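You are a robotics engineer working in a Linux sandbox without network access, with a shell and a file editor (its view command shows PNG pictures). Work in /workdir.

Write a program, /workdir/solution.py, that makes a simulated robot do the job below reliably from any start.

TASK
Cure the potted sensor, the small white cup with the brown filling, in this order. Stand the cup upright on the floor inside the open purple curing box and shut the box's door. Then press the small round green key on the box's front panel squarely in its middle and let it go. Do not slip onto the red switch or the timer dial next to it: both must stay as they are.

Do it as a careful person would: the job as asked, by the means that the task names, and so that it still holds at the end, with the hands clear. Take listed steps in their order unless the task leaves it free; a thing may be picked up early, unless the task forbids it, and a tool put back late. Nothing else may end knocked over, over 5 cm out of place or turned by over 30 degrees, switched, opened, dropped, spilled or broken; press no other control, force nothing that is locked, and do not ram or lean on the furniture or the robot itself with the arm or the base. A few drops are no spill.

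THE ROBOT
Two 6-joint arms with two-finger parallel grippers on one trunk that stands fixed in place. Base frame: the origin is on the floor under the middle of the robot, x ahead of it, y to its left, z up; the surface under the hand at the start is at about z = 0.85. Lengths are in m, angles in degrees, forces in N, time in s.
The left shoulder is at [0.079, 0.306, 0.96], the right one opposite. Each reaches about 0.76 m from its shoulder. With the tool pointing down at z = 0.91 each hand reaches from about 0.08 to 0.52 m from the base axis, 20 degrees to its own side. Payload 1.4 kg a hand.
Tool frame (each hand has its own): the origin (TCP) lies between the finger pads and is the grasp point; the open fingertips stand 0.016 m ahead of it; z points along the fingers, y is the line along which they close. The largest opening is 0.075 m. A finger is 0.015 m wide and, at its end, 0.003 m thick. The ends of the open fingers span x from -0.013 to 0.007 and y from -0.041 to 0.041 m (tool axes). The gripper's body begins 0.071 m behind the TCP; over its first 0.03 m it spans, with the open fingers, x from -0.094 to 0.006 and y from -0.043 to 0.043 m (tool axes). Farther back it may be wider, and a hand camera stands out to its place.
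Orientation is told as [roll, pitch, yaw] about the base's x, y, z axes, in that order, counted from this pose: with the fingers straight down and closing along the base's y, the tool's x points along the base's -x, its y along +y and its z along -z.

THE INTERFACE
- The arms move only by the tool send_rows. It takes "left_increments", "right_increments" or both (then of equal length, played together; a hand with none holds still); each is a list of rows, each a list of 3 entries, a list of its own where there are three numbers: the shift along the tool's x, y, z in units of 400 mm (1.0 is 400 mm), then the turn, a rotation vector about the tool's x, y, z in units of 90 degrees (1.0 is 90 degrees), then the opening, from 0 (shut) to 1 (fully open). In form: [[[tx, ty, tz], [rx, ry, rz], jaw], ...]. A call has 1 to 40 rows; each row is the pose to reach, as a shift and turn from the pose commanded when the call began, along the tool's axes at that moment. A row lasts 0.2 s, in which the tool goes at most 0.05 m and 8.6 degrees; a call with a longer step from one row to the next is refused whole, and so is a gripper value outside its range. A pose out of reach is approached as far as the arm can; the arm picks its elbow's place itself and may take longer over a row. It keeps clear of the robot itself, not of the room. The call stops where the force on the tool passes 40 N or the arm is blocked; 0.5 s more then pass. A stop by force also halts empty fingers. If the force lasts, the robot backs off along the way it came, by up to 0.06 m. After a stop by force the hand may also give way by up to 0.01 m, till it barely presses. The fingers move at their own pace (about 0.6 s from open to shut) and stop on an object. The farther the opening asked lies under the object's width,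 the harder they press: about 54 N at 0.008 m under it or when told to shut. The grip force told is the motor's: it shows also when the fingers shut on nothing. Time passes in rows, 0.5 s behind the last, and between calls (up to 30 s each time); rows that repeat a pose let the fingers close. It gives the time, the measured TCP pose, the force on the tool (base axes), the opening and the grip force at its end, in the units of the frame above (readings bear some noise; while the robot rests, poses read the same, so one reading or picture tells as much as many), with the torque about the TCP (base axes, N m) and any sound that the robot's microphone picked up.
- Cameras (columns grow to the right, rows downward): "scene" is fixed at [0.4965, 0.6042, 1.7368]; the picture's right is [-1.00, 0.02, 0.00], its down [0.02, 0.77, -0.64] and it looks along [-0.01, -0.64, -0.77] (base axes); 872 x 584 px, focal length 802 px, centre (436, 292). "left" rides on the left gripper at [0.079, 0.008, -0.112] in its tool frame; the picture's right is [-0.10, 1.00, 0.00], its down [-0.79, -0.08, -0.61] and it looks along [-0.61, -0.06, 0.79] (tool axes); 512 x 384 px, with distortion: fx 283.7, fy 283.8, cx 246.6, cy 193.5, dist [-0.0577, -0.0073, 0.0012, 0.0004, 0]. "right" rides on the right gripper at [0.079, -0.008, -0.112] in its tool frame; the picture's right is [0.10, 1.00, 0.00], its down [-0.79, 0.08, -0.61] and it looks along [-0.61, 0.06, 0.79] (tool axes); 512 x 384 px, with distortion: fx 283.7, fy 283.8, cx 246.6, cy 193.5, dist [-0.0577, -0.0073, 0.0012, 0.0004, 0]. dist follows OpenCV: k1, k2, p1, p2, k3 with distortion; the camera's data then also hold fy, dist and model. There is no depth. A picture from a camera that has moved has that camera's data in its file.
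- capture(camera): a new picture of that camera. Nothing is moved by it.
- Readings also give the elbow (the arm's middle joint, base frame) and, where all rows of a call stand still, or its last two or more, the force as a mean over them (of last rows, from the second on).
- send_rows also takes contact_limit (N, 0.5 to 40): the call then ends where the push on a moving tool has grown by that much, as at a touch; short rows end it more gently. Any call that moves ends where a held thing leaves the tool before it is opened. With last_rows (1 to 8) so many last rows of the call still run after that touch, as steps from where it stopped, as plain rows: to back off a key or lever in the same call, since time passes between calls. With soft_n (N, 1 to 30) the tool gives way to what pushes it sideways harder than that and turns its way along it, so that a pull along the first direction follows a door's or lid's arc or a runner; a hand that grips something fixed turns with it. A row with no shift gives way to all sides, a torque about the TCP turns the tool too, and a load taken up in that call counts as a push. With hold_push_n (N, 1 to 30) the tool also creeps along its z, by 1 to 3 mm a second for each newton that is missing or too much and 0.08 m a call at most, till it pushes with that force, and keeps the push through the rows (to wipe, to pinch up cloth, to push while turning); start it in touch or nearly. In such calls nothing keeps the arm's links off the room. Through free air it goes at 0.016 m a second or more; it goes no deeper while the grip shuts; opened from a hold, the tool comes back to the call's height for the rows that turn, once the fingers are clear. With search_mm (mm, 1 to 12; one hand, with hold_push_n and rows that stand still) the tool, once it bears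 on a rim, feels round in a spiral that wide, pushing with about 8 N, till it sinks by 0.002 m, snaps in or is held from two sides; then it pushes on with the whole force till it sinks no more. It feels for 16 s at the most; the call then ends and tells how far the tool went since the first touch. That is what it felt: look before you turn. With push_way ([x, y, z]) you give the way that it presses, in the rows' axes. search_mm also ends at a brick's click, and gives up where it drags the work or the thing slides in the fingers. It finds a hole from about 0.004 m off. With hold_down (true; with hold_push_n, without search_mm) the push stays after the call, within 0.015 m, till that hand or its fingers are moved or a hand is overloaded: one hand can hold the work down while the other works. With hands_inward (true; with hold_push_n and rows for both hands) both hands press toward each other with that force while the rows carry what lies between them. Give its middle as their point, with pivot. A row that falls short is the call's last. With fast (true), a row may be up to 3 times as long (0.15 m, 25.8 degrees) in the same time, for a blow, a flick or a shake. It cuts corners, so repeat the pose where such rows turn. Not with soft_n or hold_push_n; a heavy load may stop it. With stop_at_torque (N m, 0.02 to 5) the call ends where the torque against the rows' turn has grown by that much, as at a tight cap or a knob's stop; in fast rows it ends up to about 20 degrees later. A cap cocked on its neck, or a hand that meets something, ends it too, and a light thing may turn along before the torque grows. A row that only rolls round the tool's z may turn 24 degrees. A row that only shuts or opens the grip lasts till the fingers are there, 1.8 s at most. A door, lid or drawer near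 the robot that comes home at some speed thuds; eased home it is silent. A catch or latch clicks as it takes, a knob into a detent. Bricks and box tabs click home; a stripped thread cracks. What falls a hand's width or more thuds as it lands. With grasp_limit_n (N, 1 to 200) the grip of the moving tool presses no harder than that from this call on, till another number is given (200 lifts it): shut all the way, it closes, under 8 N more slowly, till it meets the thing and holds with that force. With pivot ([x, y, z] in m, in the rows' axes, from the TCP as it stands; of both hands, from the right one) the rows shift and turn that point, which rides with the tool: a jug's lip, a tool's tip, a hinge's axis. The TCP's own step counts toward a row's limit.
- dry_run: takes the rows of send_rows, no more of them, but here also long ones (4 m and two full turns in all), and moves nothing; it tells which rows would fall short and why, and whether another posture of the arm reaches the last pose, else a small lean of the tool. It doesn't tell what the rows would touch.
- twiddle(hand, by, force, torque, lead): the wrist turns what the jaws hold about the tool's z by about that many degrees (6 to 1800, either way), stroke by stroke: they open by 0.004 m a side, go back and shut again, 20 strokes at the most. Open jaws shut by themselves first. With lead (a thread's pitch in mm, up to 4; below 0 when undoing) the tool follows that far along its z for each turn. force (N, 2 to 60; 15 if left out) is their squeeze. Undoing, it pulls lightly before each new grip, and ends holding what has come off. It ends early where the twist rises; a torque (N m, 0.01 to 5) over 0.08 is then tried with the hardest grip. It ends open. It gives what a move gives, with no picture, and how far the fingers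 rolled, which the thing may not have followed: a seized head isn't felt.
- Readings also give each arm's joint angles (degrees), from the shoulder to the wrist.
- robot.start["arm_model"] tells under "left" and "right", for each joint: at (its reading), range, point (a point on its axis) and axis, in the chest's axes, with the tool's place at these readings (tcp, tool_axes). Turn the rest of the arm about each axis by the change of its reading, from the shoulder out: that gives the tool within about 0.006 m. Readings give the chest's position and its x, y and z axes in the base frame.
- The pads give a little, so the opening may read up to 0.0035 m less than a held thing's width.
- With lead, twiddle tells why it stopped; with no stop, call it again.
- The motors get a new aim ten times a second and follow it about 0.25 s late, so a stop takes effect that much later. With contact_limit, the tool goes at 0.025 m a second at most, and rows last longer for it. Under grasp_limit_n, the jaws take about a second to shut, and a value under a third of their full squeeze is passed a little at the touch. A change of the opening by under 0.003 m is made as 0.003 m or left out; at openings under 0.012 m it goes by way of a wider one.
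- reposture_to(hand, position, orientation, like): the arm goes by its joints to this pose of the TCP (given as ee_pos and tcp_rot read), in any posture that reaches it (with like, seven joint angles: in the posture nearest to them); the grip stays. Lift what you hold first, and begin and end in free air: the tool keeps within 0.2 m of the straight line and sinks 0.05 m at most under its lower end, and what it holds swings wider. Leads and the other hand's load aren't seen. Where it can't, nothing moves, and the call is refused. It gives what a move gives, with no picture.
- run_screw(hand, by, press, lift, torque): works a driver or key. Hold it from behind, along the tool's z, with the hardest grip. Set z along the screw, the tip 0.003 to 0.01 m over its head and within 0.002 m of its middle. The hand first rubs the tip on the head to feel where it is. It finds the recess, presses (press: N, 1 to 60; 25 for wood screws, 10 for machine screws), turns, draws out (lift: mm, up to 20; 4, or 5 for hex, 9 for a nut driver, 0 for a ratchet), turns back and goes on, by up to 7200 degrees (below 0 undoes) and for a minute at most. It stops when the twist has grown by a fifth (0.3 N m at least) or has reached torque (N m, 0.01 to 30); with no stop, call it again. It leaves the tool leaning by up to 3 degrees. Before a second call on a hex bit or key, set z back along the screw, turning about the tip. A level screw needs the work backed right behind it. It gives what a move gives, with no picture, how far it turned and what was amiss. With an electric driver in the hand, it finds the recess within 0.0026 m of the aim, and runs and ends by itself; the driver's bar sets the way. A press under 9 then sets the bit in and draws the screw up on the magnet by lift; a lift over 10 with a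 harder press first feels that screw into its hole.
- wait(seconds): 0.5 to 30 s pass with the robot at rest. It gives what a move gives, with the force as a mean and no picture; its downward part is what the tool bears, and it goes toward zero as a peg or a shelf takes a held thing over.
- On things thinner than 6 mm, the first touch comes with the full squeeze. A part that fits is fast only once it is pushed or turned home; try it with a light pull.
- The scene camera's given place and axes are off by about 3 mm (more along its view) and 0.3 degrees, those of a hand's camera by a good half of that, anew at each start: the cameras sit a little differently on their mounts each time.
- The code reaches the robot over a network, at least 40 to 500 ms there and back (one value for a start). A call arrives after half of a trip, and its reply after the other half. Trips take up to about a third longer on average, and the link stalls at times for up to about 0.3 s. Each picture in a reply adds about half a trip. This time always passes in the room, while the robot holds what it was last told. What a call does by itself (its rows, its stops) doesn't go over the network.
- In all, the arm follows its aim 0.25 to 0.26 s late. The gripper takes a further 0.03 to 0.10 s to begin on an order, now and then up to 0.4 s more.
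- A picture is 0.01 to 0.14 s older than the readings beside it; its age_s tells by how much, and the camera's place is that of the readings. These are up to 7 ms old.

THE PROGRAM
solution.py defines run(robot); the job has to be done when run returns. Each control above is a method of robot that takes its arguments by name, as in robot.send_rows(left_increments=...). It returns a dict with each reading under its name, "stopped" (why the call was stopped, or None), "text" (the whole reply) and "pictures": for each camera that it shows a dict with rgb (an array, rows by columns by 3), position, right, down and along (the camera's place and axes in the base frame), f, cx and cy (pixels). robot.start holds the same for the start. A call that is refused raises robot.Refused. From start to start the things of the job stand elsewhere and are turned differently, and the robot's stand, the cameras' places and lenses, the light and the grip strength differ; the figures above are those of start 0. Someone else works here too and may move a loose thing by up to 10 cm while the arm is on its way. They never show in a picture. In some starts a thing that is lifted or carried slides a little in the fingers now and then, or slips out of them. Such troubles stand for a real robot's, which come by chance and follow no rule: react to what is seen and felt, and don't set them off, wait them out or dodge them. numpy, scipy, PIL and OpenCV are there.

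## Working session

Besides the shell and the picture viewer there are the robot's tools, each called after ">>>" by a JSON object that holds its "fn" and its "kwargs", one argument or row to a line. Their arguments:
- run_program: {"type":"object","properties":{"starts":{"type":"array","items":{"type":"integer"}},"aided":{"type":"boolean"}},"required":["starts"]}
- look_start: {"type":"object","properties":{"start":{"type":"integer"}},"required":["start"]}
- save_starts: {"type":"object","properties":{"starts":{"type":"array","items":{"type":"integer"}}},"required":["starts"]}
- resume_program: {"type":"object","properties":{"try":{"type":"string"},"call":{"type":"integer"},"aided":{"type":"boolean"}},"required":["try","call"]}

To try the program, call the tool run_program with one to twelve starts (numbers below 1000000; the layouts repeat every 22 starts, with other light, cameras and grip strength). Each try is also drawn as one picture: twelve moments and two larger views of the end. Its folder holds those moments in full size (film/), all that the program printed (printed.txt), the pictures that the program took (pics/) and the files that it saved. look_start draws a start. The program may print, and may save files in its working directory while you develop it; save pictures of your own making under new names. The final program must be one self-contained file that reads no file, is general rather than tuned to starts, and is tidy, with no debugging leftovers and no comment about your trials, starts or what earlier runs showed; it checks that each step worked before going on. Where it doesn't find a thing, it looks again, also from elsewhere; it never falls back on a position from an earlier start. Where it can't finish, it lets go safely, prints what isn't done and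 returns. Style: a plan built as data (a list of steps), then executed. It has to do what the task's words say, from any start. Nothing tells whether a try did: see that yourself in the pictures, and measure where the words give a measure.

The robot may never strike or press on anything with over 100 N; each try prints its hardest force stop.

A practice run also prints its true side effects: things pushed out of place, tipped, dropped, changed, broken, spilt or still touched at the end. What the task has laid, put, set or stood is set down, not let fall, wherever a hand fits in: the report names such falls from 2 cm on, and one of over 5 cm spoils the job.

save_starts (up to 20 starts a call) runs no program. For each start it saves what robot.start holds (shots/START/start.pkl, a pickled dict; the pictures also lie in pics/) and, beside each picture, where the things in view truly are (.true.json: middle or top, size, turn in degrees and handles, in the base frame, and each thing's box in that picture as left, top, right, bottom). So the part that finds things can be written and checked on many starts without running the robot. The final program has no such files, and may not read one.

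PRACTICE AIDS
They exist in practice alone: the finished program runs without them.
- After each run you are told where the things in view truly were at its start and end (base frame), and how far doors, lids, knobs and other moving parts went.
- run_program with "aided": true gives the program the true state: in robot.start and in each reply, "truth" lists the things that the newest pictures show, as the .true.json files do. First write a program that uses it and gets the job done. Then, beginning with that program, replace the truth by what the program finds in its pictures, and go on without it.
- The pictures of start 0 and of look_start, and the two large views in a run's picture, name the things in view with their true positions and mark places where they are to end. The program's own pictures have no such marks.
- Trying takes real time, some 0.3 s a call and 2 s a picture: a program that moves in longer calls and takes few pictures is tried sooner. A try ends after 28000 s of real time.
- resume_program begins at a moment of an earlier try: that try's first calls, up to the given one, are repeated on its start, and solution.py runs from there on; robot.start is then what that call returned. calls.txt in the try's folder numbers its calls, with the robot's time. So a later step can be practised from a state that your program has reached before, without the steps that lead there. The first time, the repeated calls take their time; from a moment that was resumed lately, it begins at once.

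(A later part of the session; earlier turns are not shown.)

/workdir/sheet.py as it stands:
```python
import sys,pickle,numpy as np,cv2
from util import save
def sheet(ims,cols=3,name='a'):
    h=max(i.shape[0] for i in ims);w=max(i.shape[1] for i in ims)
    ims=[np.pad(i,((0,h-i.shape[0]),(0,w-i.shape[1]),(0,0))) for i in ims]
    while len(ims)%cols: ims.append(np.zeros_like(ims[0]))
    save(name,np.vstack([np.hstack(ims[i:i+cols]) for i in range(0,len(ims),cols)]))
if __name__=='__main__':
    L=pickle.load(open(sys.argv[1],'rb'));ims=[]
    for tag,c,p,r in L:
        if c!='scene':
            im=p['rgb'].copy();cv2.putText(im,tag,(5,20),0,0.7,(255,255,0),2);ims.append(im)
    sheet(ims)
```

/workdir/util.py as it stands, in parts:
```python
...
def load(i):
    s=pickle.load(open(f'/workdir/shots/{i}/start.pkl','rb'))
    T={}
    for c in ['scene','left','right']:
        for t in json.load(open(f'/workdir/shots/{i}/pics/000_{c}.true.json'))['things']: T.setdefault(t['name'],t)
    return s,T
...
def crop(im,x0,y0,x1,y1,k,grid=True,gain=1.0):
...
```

View /workdir/v/a.png

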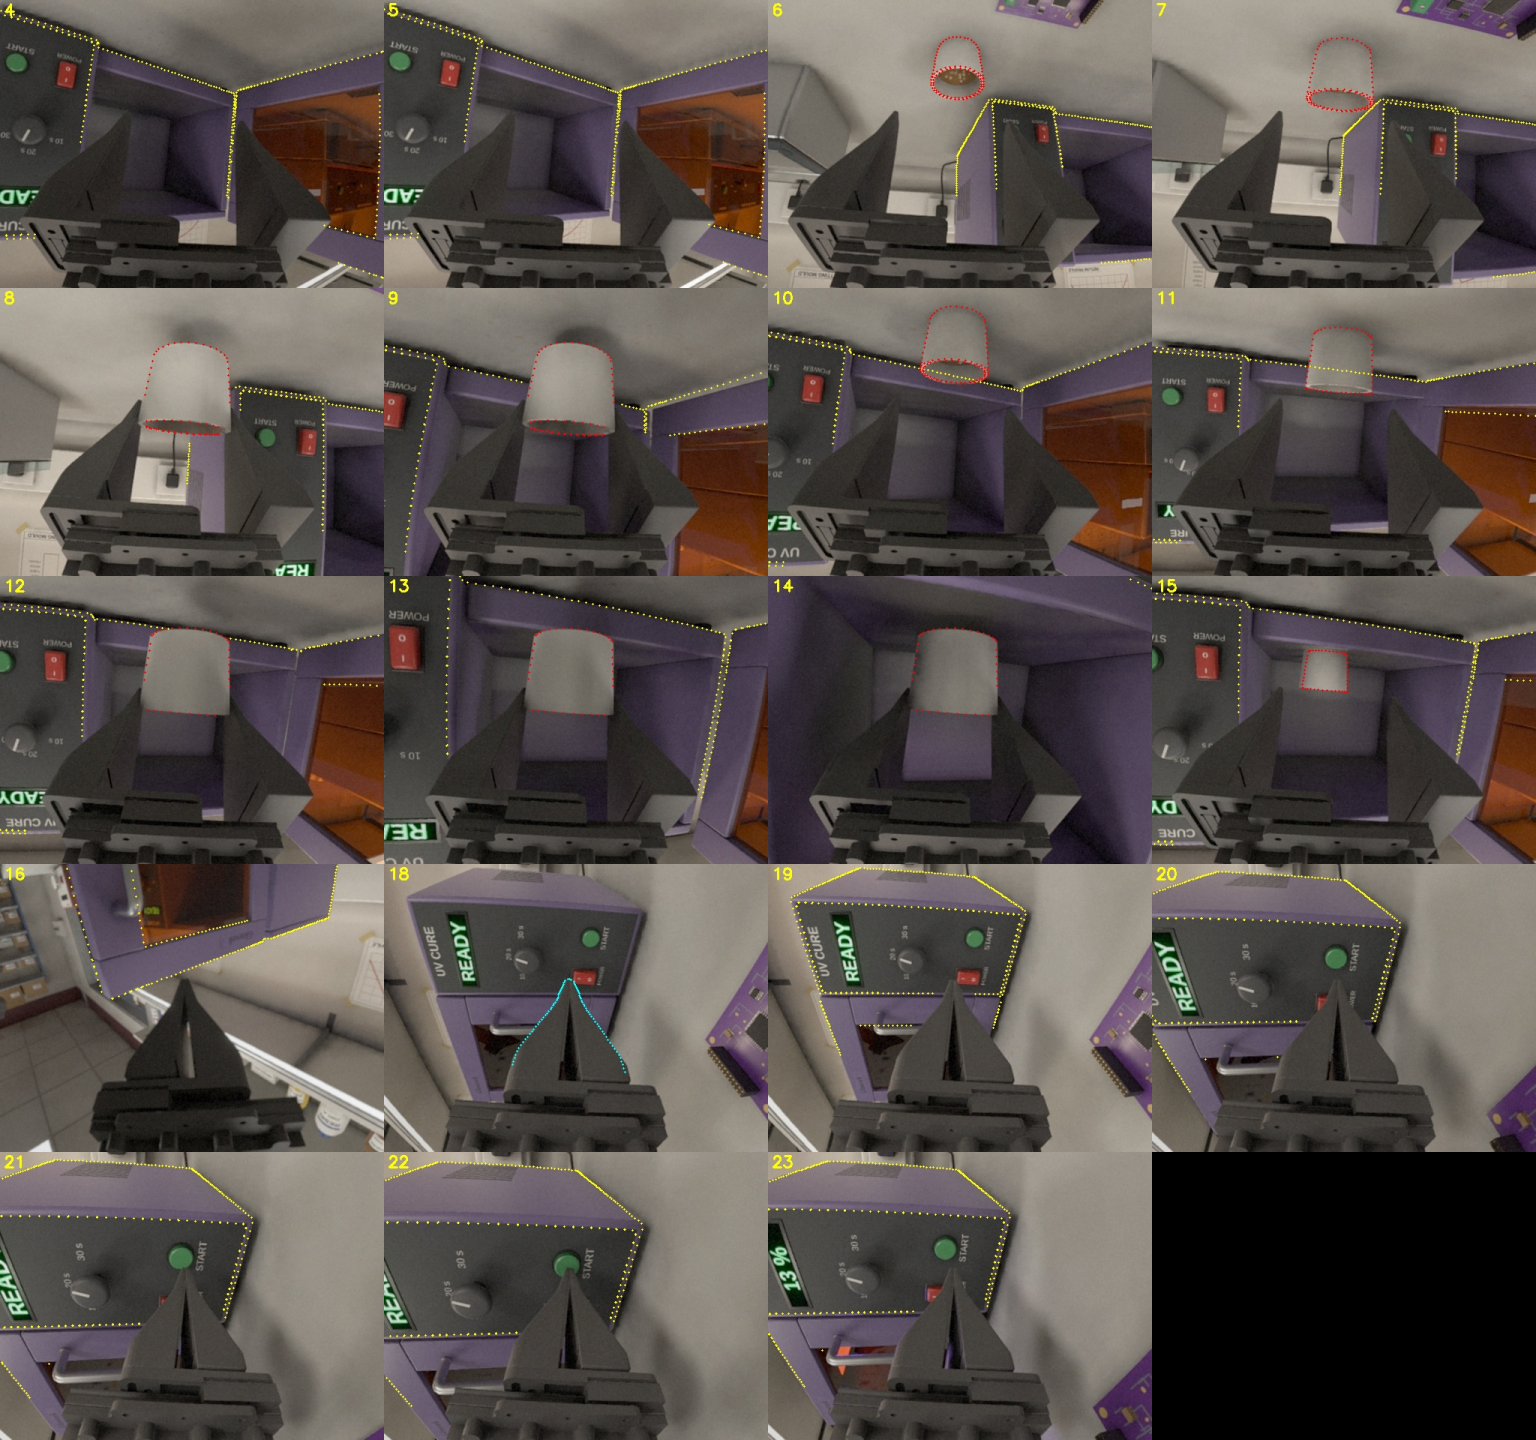

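>>> {"fn": "run_program", "kwargs": {
  "starts": [0,9,21,17,8,5],
  "aided": true
}}

```text
start 0: the program ran to its end; ended at 40 s after 20 calls; force stops 0; side effects: none; picture: runs/008_start0/film.png
truly, at the start (base frame, m): potted sensor cup middle [0.587, -0.198, 0.873], turned 60.0 degrees; curing box door middle [0.504, 0.243, 0.976], turned to 90.0 degrees (shut 0.0, open 110.0); curing box start key middle [0.63, -0.077, 0.912], slid to -0.0 (shut 0.0, open 0.003); curing box power switch middle [0.628, -0.03, 0.912], turned to 7.0 degrees (shut -7.0, open 7.0); curing box timer dial middle [0.619, -0.055, 0.978], turned to 20.0 degrees (shut -70.0, open 70.0); loaded board middle [0.48, 0.37, 0.851], turned -90.0 degrees; lacquered board middle [0.47, -0.1, 0.856], turned -90.0 degrees; reflow oven drawer middle [0.621, 0.66, 0.909], slid to 0.0 (shut 0.0, open 0.23); vacuum chamber lid middle [0.718, -0.47, 0.97], turned to -0.0 degrees (shut 0.0, open 100.0); vacuum chamber pump switch middle [0.586, -0.625, 0.91], turned to -7.0 degrees (shut -7.0, open 7.0); power boards drawer middle [0.638, -0.58, 0.665], slid to 0.0 (shut 0.0, open 0.425)
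truly, at the end (base frame, m): potted sensor cup middle [0.589, -0.142, 0.873], turned 61.0 degrees; curing box door middle [0.504, 0.243, 0.976], turned to 90.0 degrees (shut 0.0, open 110.0); curing box start key middle [0.63, -0.077, 0.912], slid to -0.0 (shut 0.0, open 0.003); curing box power switch middle [0.628, -0.03, 0.912], turned to 7.0 degrees (shut -7.0, open 7.0); curing box timer dial middle [0.619, -0.055, 0.978], turned to 20.0 degrees (shut -70.0, open 70.0); lacquered board middle [0.47, -0.1, 0.856], turned -90.0 degrees; vacuum chamber lid middle [0.718, -0.47, 0.97], turned to -0.0 degrees (shut 0.0, open 100.0); loaded board middle [0.48, 0.37, 0.851], turned -90.0 degrees; uv curing box middle [0.771, 0.07, 0.97], turned -90.0 degrees; vacuum chamber pump switch middle [0.586, -0.625, 0.91], turned to -7.0 degrees (shut -7.0, open 7.0)
truly, parts that move: curing box door turns from 0 (shut) to 110 (open) degrees: 90 at the start, 90 to 90 on the way, 90 at the end; curing box start key slides from 0 (shut) to 3 (open) mm: -0 at the start, -0 to -0 on the way, -0 at the end; curing box power switch turns from -7 (shut) to 7 (open) degrees: 7 at the start, 7 to 7 on the way, 7 at the end; curing box timer dial turns from -70 (shut) to 70 (open) degrees: 20 at the start, 20 to 20 on the way, 20 at the end; reflow oven drawer slides from 0 (shut) to 230 (open) mm: 0 at the start, 0 to 0 on the way, 0 at the end; vacuum chamber lid turns from 0 (shut) to 100 (open) degrees: -0 at the start, -0 to -0 on the way, -0 at the end; vacuum chamber pump switch turns from -7 (shut) to 7 (open) degrees: -7 at the start, -7 to -7 on the way, -7 at the end; power boards drawer slides from 0 (shut) to 425 (open) mm: 0 at the start, 0 to 0 on the way, 0 at the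 end
trouble: the cup is not in front of the hand
(job)
    ~~~~~~~^^^^^
  File "solution.py", line 1201, in g
    r = f(self, *a, **k)
  File "solution.py", line 979, in fetch_cup
    self.grasp(arm, axes)
    ~~~~~~~~~~^^^^^^^^^^^
  File "solution.py", line 1201, in g
    r = f(self, *a, **k)
  File "solution.py", line 873, in grasp
    raise Trouble("the cup is not in front of the hand")
<run_path>.Trouble: the cup is not in front of the hand

start 9: the program ran to its end; ended at 167 s after 103 calls; force stops 0; side effects: none; picture: runs/008_start9/film.png
truly, at the start (base frame, m): potted sensor cup middle [0.446, -0.565, 0.873], turned -154.0 degrees; curing box door middle [0.669, -0.185, 0.976], turned to 90.0 degrees (shut 0.0, open 110.0); curing box start key middle [0.532, -0.5, 0.912], slid to -0.0 (shut 0.0, open 0.003); curing box power switch middle [0.564, -0.465, 0.912], turned to 7.0 degrees (shut -7.0, open 7.0); curing box timer dial middle [0.54, -0.476, 0.978], turned to 20.0 degrees (shut -70.0, open 70.0); vacuum chamber pump switch middle [0.114, -0.856, 0.91], turned to -7.0 degrees (shut -7.0, open 7.0); vacuum chamber lid middle [0.317, -0.84, 0.97], turned to -0.0 degrees (shut 0.0, open 100.0); lacquered board middle [0.403, -0.403, 0.856], turned -135.0 degrees; power boards drawer middle [0.182, -0.861, 0.665], slid to 0.0 (shut 0.0, open 0.425); vacuum chamber middle [0.245, -0.902, 0.944], turned -135.0 degrees; scrap drawer middle [0.182, -0.861, 0.5], slid to 0.0 (shut 0.0, open 0.425)
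truly, at the end (base frame, m): curing box door middle [0.68, -0.366, 0.976], turned to 0.0 degrees (shut 0.0, open 110.0); curing box start key middle [0.532, -0.5, 0.912], slid to -0.0 (shut 0.0, open 0.003); curing box power switch middle [0.564, -0.465, 0.912], turned to 7.0 degrees (shut -7.0, open 7.0); curing box timer dial middle [0.54, -0.476, 0.978], turned to 20.0 degrees (shut -70.0, open 70.0); lacquered board middle [0.403, -0.403, 0.856], turned -135.0 degrees; vacuum chamber lid middle [0.317, -0.84, 0.97], turned to -0.0 degrees (shut 0.0, open 100.0); vacuum chamber pump switch middle [0.114, -0.856, 0.91], turned to -7.0 degrees (shut -7.0, open 7.0)
truly, parts that move: curing box door turns from 0 (shut) to 110 (open) degrees: 90 at the start, 0 to 90 on the way, 0 at the end; curing box start key slides from 0 (shut) to 3 (open) mm: -0 at the start, -0 to 1.9 on the way, -0 at the end; curing box power switch turns from -7 (shut) to 7 (open) degrees: 7 at the start, 7 to 7 on the way, 7 at the end; curing box timer dial turns from -70 (shut) to 70 (open) degrees: 20 at the start, 20 to 20 on the way, 20 at the end; vacuum chamber pump switch turns from -7 (shut) to 7 (open) degrees: -7 at the start, -7 to -7 on the way, -7 at the end; vacuum chamber lid turns from 0 (shut) to 100 (open) degrees: -0 at the start, -0 to -0 on the way, -0 at the end; power boards drawer slides from 0 (shut) to 425 (open) mm: 0 at the start, 0 to 0 on the way, 0 at the end; scrap drawer slides from 0 (shut) to 425 (open) mm: 0 at the start, 0 to 0 on the way, 0 at the end

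start 21: the program ran to its end; ended at 179 s after 100 calls; force stops 0; side effects: none; picture: runs/008_start21/film.png
truly, at the start (base frame, m): potted sensor cup middle [0.381, -0.26, 0.873], turned -64.0 degrees; curing box door middle [0.454, 0.193, 0.976], turned to 90.0 degrees (shut 0.0, open 110.0); curing box start key middle [0.58, -0.127, 0.912], slid to -0.0 (shut 0.0, open 0.003); curing box power switch middle [0.578, -0.08, 0.912], turned to 7.0 degrees (shut -7.0, open 7.0); curing box timer dial middle [0.569, -0.105, 0.978], turned to 20.0 degrees (shut -70.0, open 70.0); loaded board middle [0.43, 0.32, 0.851], turned -90.0 degrees; lacquered board middle [0.42, -0.15, 0.856], turned -90.0 degrees; reflow oven drawer middle [0.571, 0.61, 0.909], slid to 0.0 (shut 0.0, open 0.23); vacuum chamber lid middle [0.668, -0.52, 0.97], turned to -0.0 degrees (shut 0.0, open 100.0); vacuum chamber pump switch middle [0.536, -0.675, 0.91], turned to -7.0 degrees (shut -7.0, open 7.0); reflow oven middle [0.7, 0.61, 0.99], turned -90.0 degrees
truly, at the end (base frame, m): curing box door middle [0.589, 0.072, 0.976], turned to 0.0 degrees (shut 0.0, open 110.0); curing box start key middle [0.58, -0.127, 0.912], slid to -0.0 (shut 0.0, open 0.003); curing box power switch middle [0.578, -0.08, 0.912], turned to 7.0 degrees (shut -7.0, open 7.0); curing box timer dial middle [0.569, -0.105, 0.978], turned to 20.0 degrees (shut -70.0, open 70.0); loaded board middle [0.43, 0.32, 0.851], turned -90.0 degrees; lacquered board middle [0.42, -0.15, 0.856], turned -90.0 degrees; vacuum chamber pump switch middle [0.536, -0.675, 0.91], turned to -7.0 degrees (shut -7.0, open 7.0)
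truly, parts that move: curing box door turns from 0 (shut) to 110 (open) degrees: 90 at the start, 0 to 90 on the way, 0 at the end; curing box start key slides from 0 (shut) to 3 (open) mm: -0 at the start, -0 to 3 on the way, -0 at the end; curing box power switch turns from -7 (shut) to 7 (open) degrees: 7 at the start, 7 to 7 on the way, 7 at the end; curing box timer dial turns from -70 (shut) to 70 (open) degrees: 20 at the start, 20 to 20 on the way, 20 at the end; reflow oven drawer slides from 0 (shut) to 230 (open) mm: 0 at the start, 0 to 0 on the way, 0 at the end; vacuum chamber lid turns from 0 (shut) to 100 (open) degrees: -0 at the start, -0 to -0 on the way, -0 at the end; vacuum chamber pump switch turns from -7 (shut) to 7 (open) degrees: -7 at the start, -7 to -7 on the way, -7 at the end

start 17: the program ran to its end; ended at 135 s after 78 calls; force stops 0; side effects: none; picture: runs/008_start17/film.png
truly, at the start (base frame, m): potted sensor cup middle [0.44, -0.453, 0.873], turned 118.0 degrees; curing box door middle [0.504, 0.143, 0.976], turned to 90.0 degrees (shut 0.0, open 110.0); curing box start key middle [0.63, -0.177, 0.912], slid to -0.0 (shut 0.0, open 0.003); curing box power switch middle [0.628, -0.13, 0.912], turned to 7.0 degrees (shut -7.0, open 7.0); curing box timer dial middle [0.619, -0.155, 0.978], turned to 20.0 degrees (shut -70.0, open 70.0); loaded board middle [0.48, 0.27, 0.851], turned -90.0 degrees; reflow oven start key middle [0.568, 0.43, 1.03], slid to -0.0 (shut 0.0, open 0.003); vacuum chamber pump switch middle [0.586, -0.725, 0.91], turned to -7.0 degrees (shut -7.0, open 7.0); reflow oven drawer middle [0.621, 0.56, 0.909], slid to 0.0 (shut 0.0, open 0.23); lacquered board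 middle [0.47, -0.2, 0.856], turned -90.0 degrees; power boards drawer middle [0.638, -0.68, 0.665], slid to 0.0 (shut 0.0, open 0.425); vacuum chamber lid middle [0.718, -0.57, 0.97], turned to -0.0 degrees (shut 0.0, open 100.0)
truly, at the end (base frame, m): curing box door middle [0.639, 0.022, 0.976], turned to 0.0 degrees (shut 0.0, open 110.0); curing box start key middle [0.63, -0.177, 0.912], slid to -0.0 (shut 0.0, open 0.003); curing box power switch middle [0.628, -0.13, 0.912], turned to 7.0 degrees (shut -7.0, open 7.0); curing box timer dial middle [0.619, -0.155, 0.978], turned to 20.0 degrees (shut -70.0, open 70.0); reflow oven start key middle [0.568, 0.43, 1.03], slid to -0.0 (shut 0.0, open 0.003); loaded board middle [0.48, 0.27, 0.851], turned -90.0 degrees; lacquered board middle [0.47, -0.2, 0.856], turned -90.0 degrees; reflow oven drawer middle [0.621, 0.56, 0.909], slid to 0.0 (shut 0.0, open 0.23)
truly, parts that move: curing box door turns from 0 (shut) to 110 (open) degrees: 90 at the start, 0 to 90 on the way, 0 at the end; curing box start key slides from 0 (shut) to 3 (open) mm: -0 at the start, -0 to 2.2 on the way, -0 at the end; curing box power switch turns from -7 (shut) to 7 (open) degrees: 7 at the start, 7 to 7 on the way, 7 at the end; curing box timer dial turns from -70 (shut) to 70 (open) degrees: 20 at the start, 20 to 20 on the way, 20 at the end; reflow oven start key slides from 0 (shut) to 3 (open) mm: -0 at the start, -0 to -0 on the way, -0 at the end; vacuum chamber pump switch turns from -7 (shut) to 7 (open) degrees: -7 at the start, -7 to -7 on the way, -7 at the end; reflow oven drawer slides from 0 (shut) to 230 (open) mm: 0 at the start, 0 to 0 on the way, 0 at the end; power boards drawer slides from 0 (shut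) to 425 (open) mm: 0 at the start, 0 to 0 on the way, 0 at the end

start 8: the program ran to its end; ended at 157 s after 90 calls; force stops 0; side effects: none; picture: runs/008_start8/film.png
truly, at the start (base frame, m): potted sensor cup middle [0.623, -0.345, 0.873], turned -121.0 degrees; curing box door middle [0.504, 0.143, 0.976], turned to 90.0 degrees (shut 0.0, open 110.0); curing box start key middle [0.63, -0.177, 0.912], slid to -0.0 (shut 0.0, open 0.003); curing box power switch middle [0.628, -0.13, 0.912], turned to 7.0 degrees (shut -7.0, open 7.0); curing box timer dial middle [0.619, -0.155, 0.978], turned to 20.0 degrees (shut -70.0, open 70.0); loaded board middle [0.48, 0.27, 0.851], turned -90.0 degrees; lacquered board middle [0.47, -0.2, 0.856], turned -90.0 degrees; reflow oven start key middle [0.568, 0.43, 1.03], slid to -0.0 (shut 0.0, open 0.003); reflow oven profile dial middle [0.557, 0.51, 1.015], turned to -70.0 degrees (shut -70.0, open 70.0); reflow oven drawer middle [0.621, 0.56, 0.909], slid to 0.0 (shut 0.0, open 0.23); vacuum chamber lid middle [0.718, -0.57, 0.97], turned to -0.0 degrees (shut 0.0, open 100.0)
truly, at the end (base frame, m): curing box door middle [0.639, 0.022, 0.976], turned to 0.0 degrees (shut 0.0, open 110.0); curing box start key middle [0.63, -0.177, 0.912], slid to -0.0 (shut 0.0, open 0.003); curing box power switch middle [0.628, -0.13, 0.912], turned to 7.0 degrees (shut -7.0, open 7.0); curing box timer dial middle [0.619, -0.155, 0.978], turned to 20.0 degrees (shut -70.0, open 70.0); reflow oven profile dial middle [0.557, 0.51, 1.015], turned to -70.0 degrees (shut -70.0, open 70.0); reflow oven start key middle [0.568, 0.43, 1.03], slid to -0.0 (shut 0.0, open 0.003); loaded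 board middle [0.48, 0.27, 0.851], turned -90.0 degrees; lacquered board middle [0.47, -0.2, 0.856], turned -90.0 degrees
truly, parts that move: curing box door turns from 0 (shut) to 110 (open) degrees: 90 at the start, -0 to 90 on the way, 0 at the end; curing box start key slides from 0 (shut) to 3 (open) mm: -0 at the start, -0 to 2.8 on the way, -0 at the end; curing box power switch turns from -7 (shut) to 7 (open) degrees: 7 at the start, 7 to 7 on the way, 7 at the end; curing box timer dial turns from -70 (shut) to 70 (open) degrees: 20 at the start, 20 to 20 on the way, 20 at the end; reflow oven start key slides from 0 (shut) to 3 (open) mm: -0 at the start, -0 to -0 on the way, -0 at the end; reflow oven profile dial turns from -70 (shut) to 70 (open) degrees: -70 at the start, -70 to -70 on the way, -70 at the end; reflow oven drawer slides from 0 (shut) to 230 (open) mm: 0 at the start, 0 to 0 on the way, 0 at the end; vacuum chamber lid turns from 0 (shut) to 100 (open) degrees: -0 at the start, -0 to -0 on the way, -0 at the end

start 5: the program ran to its end; ended at 39 s after 22 calls; force stops 0; side effects: none; picture: runs/008_start5/film.png
truly, at the start (base frame, m): potted sensor cup middle [0.5, -0.3, 0.873], turned -70.0 degrees; curing box door middle [0.454, 0.193, 0.976], turned to 90.0 degrees (shut 0.0, open 110.0); curing box start key middle [0.58, -0.127, 0.912], slid to -0.0 (shut 0.0, open 0.003); curing box power switch middle [0.578, -0.08, 0.912], turned to 7.0 degrees (shut -7.0, open 7.0); curing box timer dial middle [0.569, -0.105, 0.978], turned to 20.0 degrees (shut -70.0, open 70.0); loaded board middle [0.43, 0.32, 0.851], turned -90.0 degrees; vacuum chamber pump switch middle [0.536, -0.675, 0.91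], turned to -7.0 degrees (shut -7.0, open 7.0); reflow oven profile dial middle [0.507, 0.56, 1.015], turned to -70.0 degrees (shut -70.0, open 70.0); power boards drawer middle [0.588, -0.63, 0.665], slid to 0.0 (shut 0.0, open 0.425); vacuum chamber lid middle [0.668, -0.52, 0.97], turned to -0.0 degrees (shut 0.0, open 100.0); reflow oven drawer middle [0.571, 0.61, 0.909], slid to 0.0 (shut 0.0, open 0.23); vacuum chamber middle [0.661, -0.615, 0.944], turned -90.0 degrees; vacuum chamber vent valve middle [0.6, -0.75, 1.046], turned to 0.0 degrees (shut 0.0, open 90.0); lacquered board middle [0.42, -0.15, 0.856], turned -90.0 degrees; reflow oven middle [0.7, 0.61, 0.99], turned -90.0 degrees
truly, at the end (base frame, m): potted sensor cup middle [0.538, -0.229, 0.873], turned -71.0 degrees; curing box door middle [0.454, 0.193, 0.976], turned to 90.0 degrees (shut 0.0, open 110.0); curing box start key middle [0.58, -0.127, 0.912], slid to -0.0 (shut 0.0, open 0.003); curing box power switch middle [0.578, -0.08, 0.912], turned to 7.0 degrees (shut -7.0, open 7.0); curing box timer dial middle [0.569, -0.105, 0.978], turned to 20.0 degrees (shut -70.0, open 70.0); lacquered board middle [0.42, -0.15, 0.856], turned -90.0 degrees; reflow oven start key middle [0.518, 0.48, 1.03], slid to -0.0 (shut 0.0, open 0.003); vacuum chamber lid middle [0.668, -0.52, 0.97], turned to -0.0 degrees (shut 0.0, open 100.0); reflow oven profile dial middle [0.507, 0.56, 1.015], turned to -70.0 degrees (shut -70.0, open 70.0); loaded board middle [0.43, 0.32, 0.851], turned -90.0 degrees; vacuum chamber pump switch middle [0.536, -0.675, 0.91], turned to -7.0 degrees (shut -7.0, open 7.0); uv curing box middle [0.721, 0.02, 0.97], turned -90.0 degrees; reflow oven drawer middle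 [0.571, 0.61, 0.909], slid to 0.0 (shut 0.0, open 0.23); vacuum chamber middle [0.661, -0.615, 0.944], turned -90.0 degrees; power boards drawer middle [0.588, -0.63, 0.665], slid to 0.0 (shut 0.0, open 0.425)
truly, parts that move: curing box door turns from 0 (shut) to 110 (open) degrees: 90 at the start, 90 to 90 on the way, 90 at the end; curing box start key slides from 0 (shut) to 3 (open) mm: -0 at the start, -0 to -0 on the way, -0 at the end; curing box power switch turns from -7 (shut) to 7 (open) degrees: 7 at the start, 7 to 7 on the way, 7 at the end; curing box timer dial turns from -70 (shut) to 70 (open) degrees: 20 at the start, 20 to 20 on the way, 20 at the end; vacuum chamber pump switch turns from -7 (shut) to 7 (open) degrees: -7 at the start, -7 to -7 on the way, -7 at the end; reflow oven profile dial turns from -70 (shut) to 70 (open) degrees: -70 at the start, -70 to -70 on the way, -70 at the end; power boards drawer slides from 0 (shut) to 425 (open) mm: 0 at the start, 0 to 0 on the way, 0 at the end; vacuum chamber lid turns from 0 (shut) to 100 (open) degrees: -0 at the start, -0 to -0 on the way, -0 at the end
trouble: the cup is not in front of the hand
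(job)
    ~~~~~~~^^^^^
  File "solution.py", line 1201, in g
    r = f(self, *a, **k)
  File "solution.py", line 979, in fetch_cup
    self.grasp(arm, axes)
    ~~~~~~~~~~^^^^^^^^^^^
  File "solution.py", line 1201, in g
    r = f(self, *a, **k)
  File "solution.py", line 873, in grasp
    raise Trouble("the cup is not in front of the hand")
<run_path>.Trouble: the cup is not in front of the hand
```

```bash
cd /workdir && cat > acc.py <<'E'
import sys,re,glob,numpy as np
np.set_printoptions(precision=0,suppress=True)
def vec(s): return np.array(s.split(),float)
for d in sorted(sum([glob.glob('runs/%03d_*'%int(a)) for a in sys.argv[1:]],[])):
    out=[];true=None;box=''
    for l in open(d+'/log.txt'):
        m=re.search(r'TRUE cup \[(.*?)\]',l)
        if m: true=vec(m[1])
        m=re.search(r'fit (\d+)  Box (\d+) (\S+) shift \[(.*?)\] rot \[(.*?)\]',l)
        if m: box='%s/%s s%.0f r%.1f'%(m[2],m[3],np.linalg.norm(vec(m[4])),np.linalg.norm(vec(m[5])))
        m=re.search(r'fit (\d+)  Cup (\d+) (\S+) at \[(.*?)\]',l)
        if m and float(m[3])>0.5 and true is not None: out.append('%s: %s c%s %s'%(m[1],box,m[3],vec(m[4])-true))
        if 'flaws' in l: fl=l.strip()
    print(d,'final',true,fl);print('  '+'\n  '.join(out))
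E
python3 acc.py 8
```

```text
runs/008_start0 final [ -43. -392.   46.] flaws [  0.1   0.9   0.4  -1.1   0.8  -1.  -11.3  -7.1  -2.2] tool [ -95.9 -458.2   83.7]
  6: 200/0.94 s5 r1.0 c0.97 [-11.  -2.   5.]
runs/008_start17 final [  74. -164.   80.] flaws [-0.2 -0.2  0.3  0.7  0.8  0.6 -0.2 -4.2  1.4] tool [ -62.2 -328.8   62.7]
  6: 177/0.89 s5 r1.9 c0.95 [-3. -1.  3.]
  7: 124/0.99 s1 r0.7 c0.91 [-3.  0.  0.]
  8: 106/1.00 s1 r0.1 c0.75 [-3.  0. -1.]
  9: 126/0.77 s6 r1.5 c0.87 [-2.  1. -1.]
  10: 109/0.69 s3 r0.8 c0.96 [-6.  1. -0.]
  11: 113/0.62 s3 r0.2 c0.59 [-10.   0.   4.]
  12: 103/0.67 s3 r0.6 c0.76 [-6.  1. -0.]
  13: 94/0.56 s4 r1.5 c0.78 [-6.  3.  1.]
  14: 13/0.93 s1 r0.1 c0.79 [-6.  4. -2.]
  15: 137/0.71 s6 r0.5 c0.94 [8. 0. 1.]
runs/008_start21 final [  73. -186.   80.] flaws [-0.5 -0.8  0.3  2.5  0.1  2.   6.3 -0.7  2.6] tool [ -61.8 -328.7   63.2]
  6: 298/0.94 s3 r1.0 c0.99 [-7. -5.  7.]
  7: 304/0.89 s2 r0.5 c0.83 [-9. -6.  6.]
  8: 192/0.82 s7 r0.3 c0.81 [-5. -1.  3.]
  9: 104/0.68 s3 r0.8 c0.74 [-3.  1.  0.]
  10: 113/0.61 s3 r0.5 c0.89 [-7.  0.  1.]
  13: 162/0.71 s5 r0.8 c0.87 [-20.  10.  10.]
  14: 171/0.73 s4 r0.7 c0.81 [-8.  8.  4.]
  15: 139/0.84 s7 r0.4 c0.76 [-7.  6.  2.]
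  16: 193/0.93 s6 r0.2 c0.85 [-5.  5.  1.]
  17: 18/0.90 s1 r0.1 c0.94 [-5.  7.  3.]
  18: 185/0.89 s5 r0.3 c0.92 [18. -6.  2.]
runs/008_start5 final [ -44. -429.   46.] flaws [ -0.6   1.2   0.6   0.3   2.2   4.2 -15.   -9.9  -1.1] tool [-134.9 -504.9   88.7]
  6: 188/0.82 s8 r1.7 c0.94 [-12.  -2.   6.]
runs/008_start8 final [  76. -161.   80.] flaws [-0.9 -0.8  0.3  2.3  1.5 -1.9 10.3 -8.6  1.9] tool [ -61.3 -326.8   62.4]
  6: 164/0.88 s4 r1.4 c0.96 [-7. -4.  4.]
  7: 116/0.97 s1 r0.6 c0.90 [-6. -4.  2.]
  8: 78/0.92 s2 r0.5 c0.70 [-4. -4.  4.]
  9: 117/0.74 s6 r0.5 c0.78 [-1. -1.  1.]
  10: 138/0.88 s3 r1.6 c0.86 [-6.  0.  1.]
  11: 211/0.73 s3 r0.6 c0.85 [-11.   1.   6.]
  12: 135/0.83 s3 r0.5 c0.74 [-7.  2. -0.]
  13: 154/0.83 s9 r1.4 c0.98 [-10.   1.   2.]
  14: 0/0.00 s0 r0.0 c0.87 [-8.  1.  2.]
  15: 154/0.82 s5 r0.2 c1.00 [18. -0.  1.]
runs/008_start9 final [  67. -152.   80.] flaws [ -0.1   0.7   0.6  -1.1   1.5  -0.3 -11.4  -0.4  -1.2] tool [ -61.7 -325.1   66.2]
  6: 296/0.87 s4 r1.2 c0.97 [-10.  -5.   6.]
  7: 201/0.92 s1 r0.5 c0.85 [-10.  -2.   2.]
  8: 153/0.93 s3 r0.9 c0.77 [-6. -5.  2.]
  9: 66/0.64 s7 r0.6 c0.77 [-6. -1.  4.]
  10: 145/0.66 s5 r0.8 c0.88 [-4. -2.  1.]
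  11: 132/0.73 s3 r1.1 c0.72 [-12.  -2.   0.]
  12: 161/0.77 s0 r0.3 c0.97 [-6.  1. -1.]
  13: 149/0.87 s1 r0.8 c0.89 [-3. -1. -1.]
  14: 60/0.97 s1 r0.7 c0.88 [-2. -0. -1.]
  15: 140/0.80 s2 r0.8 c1.00 [9. 0. 0.]
```

```bash
cd /workdir && cat > t1.py <<'E'
import sys,pickle
from util import *
from sheet import sheet
V={v['n']:v for v in pickle.load(open('runs/008_start21/views.pkl','rb'))}
W={v['n']:v for v in pickle.load(open('runs/008_start8/views.pkl','rb'))}
ims=[crop(v['pic']['rgb'],0,0,512,300,1.5,False,1.8) for v in (V[4],V[13],V[16],V[18],W[14],W[11])]
sheet(ims,2,'a')
E
python3 t1.py
```

```text
(no output)
```

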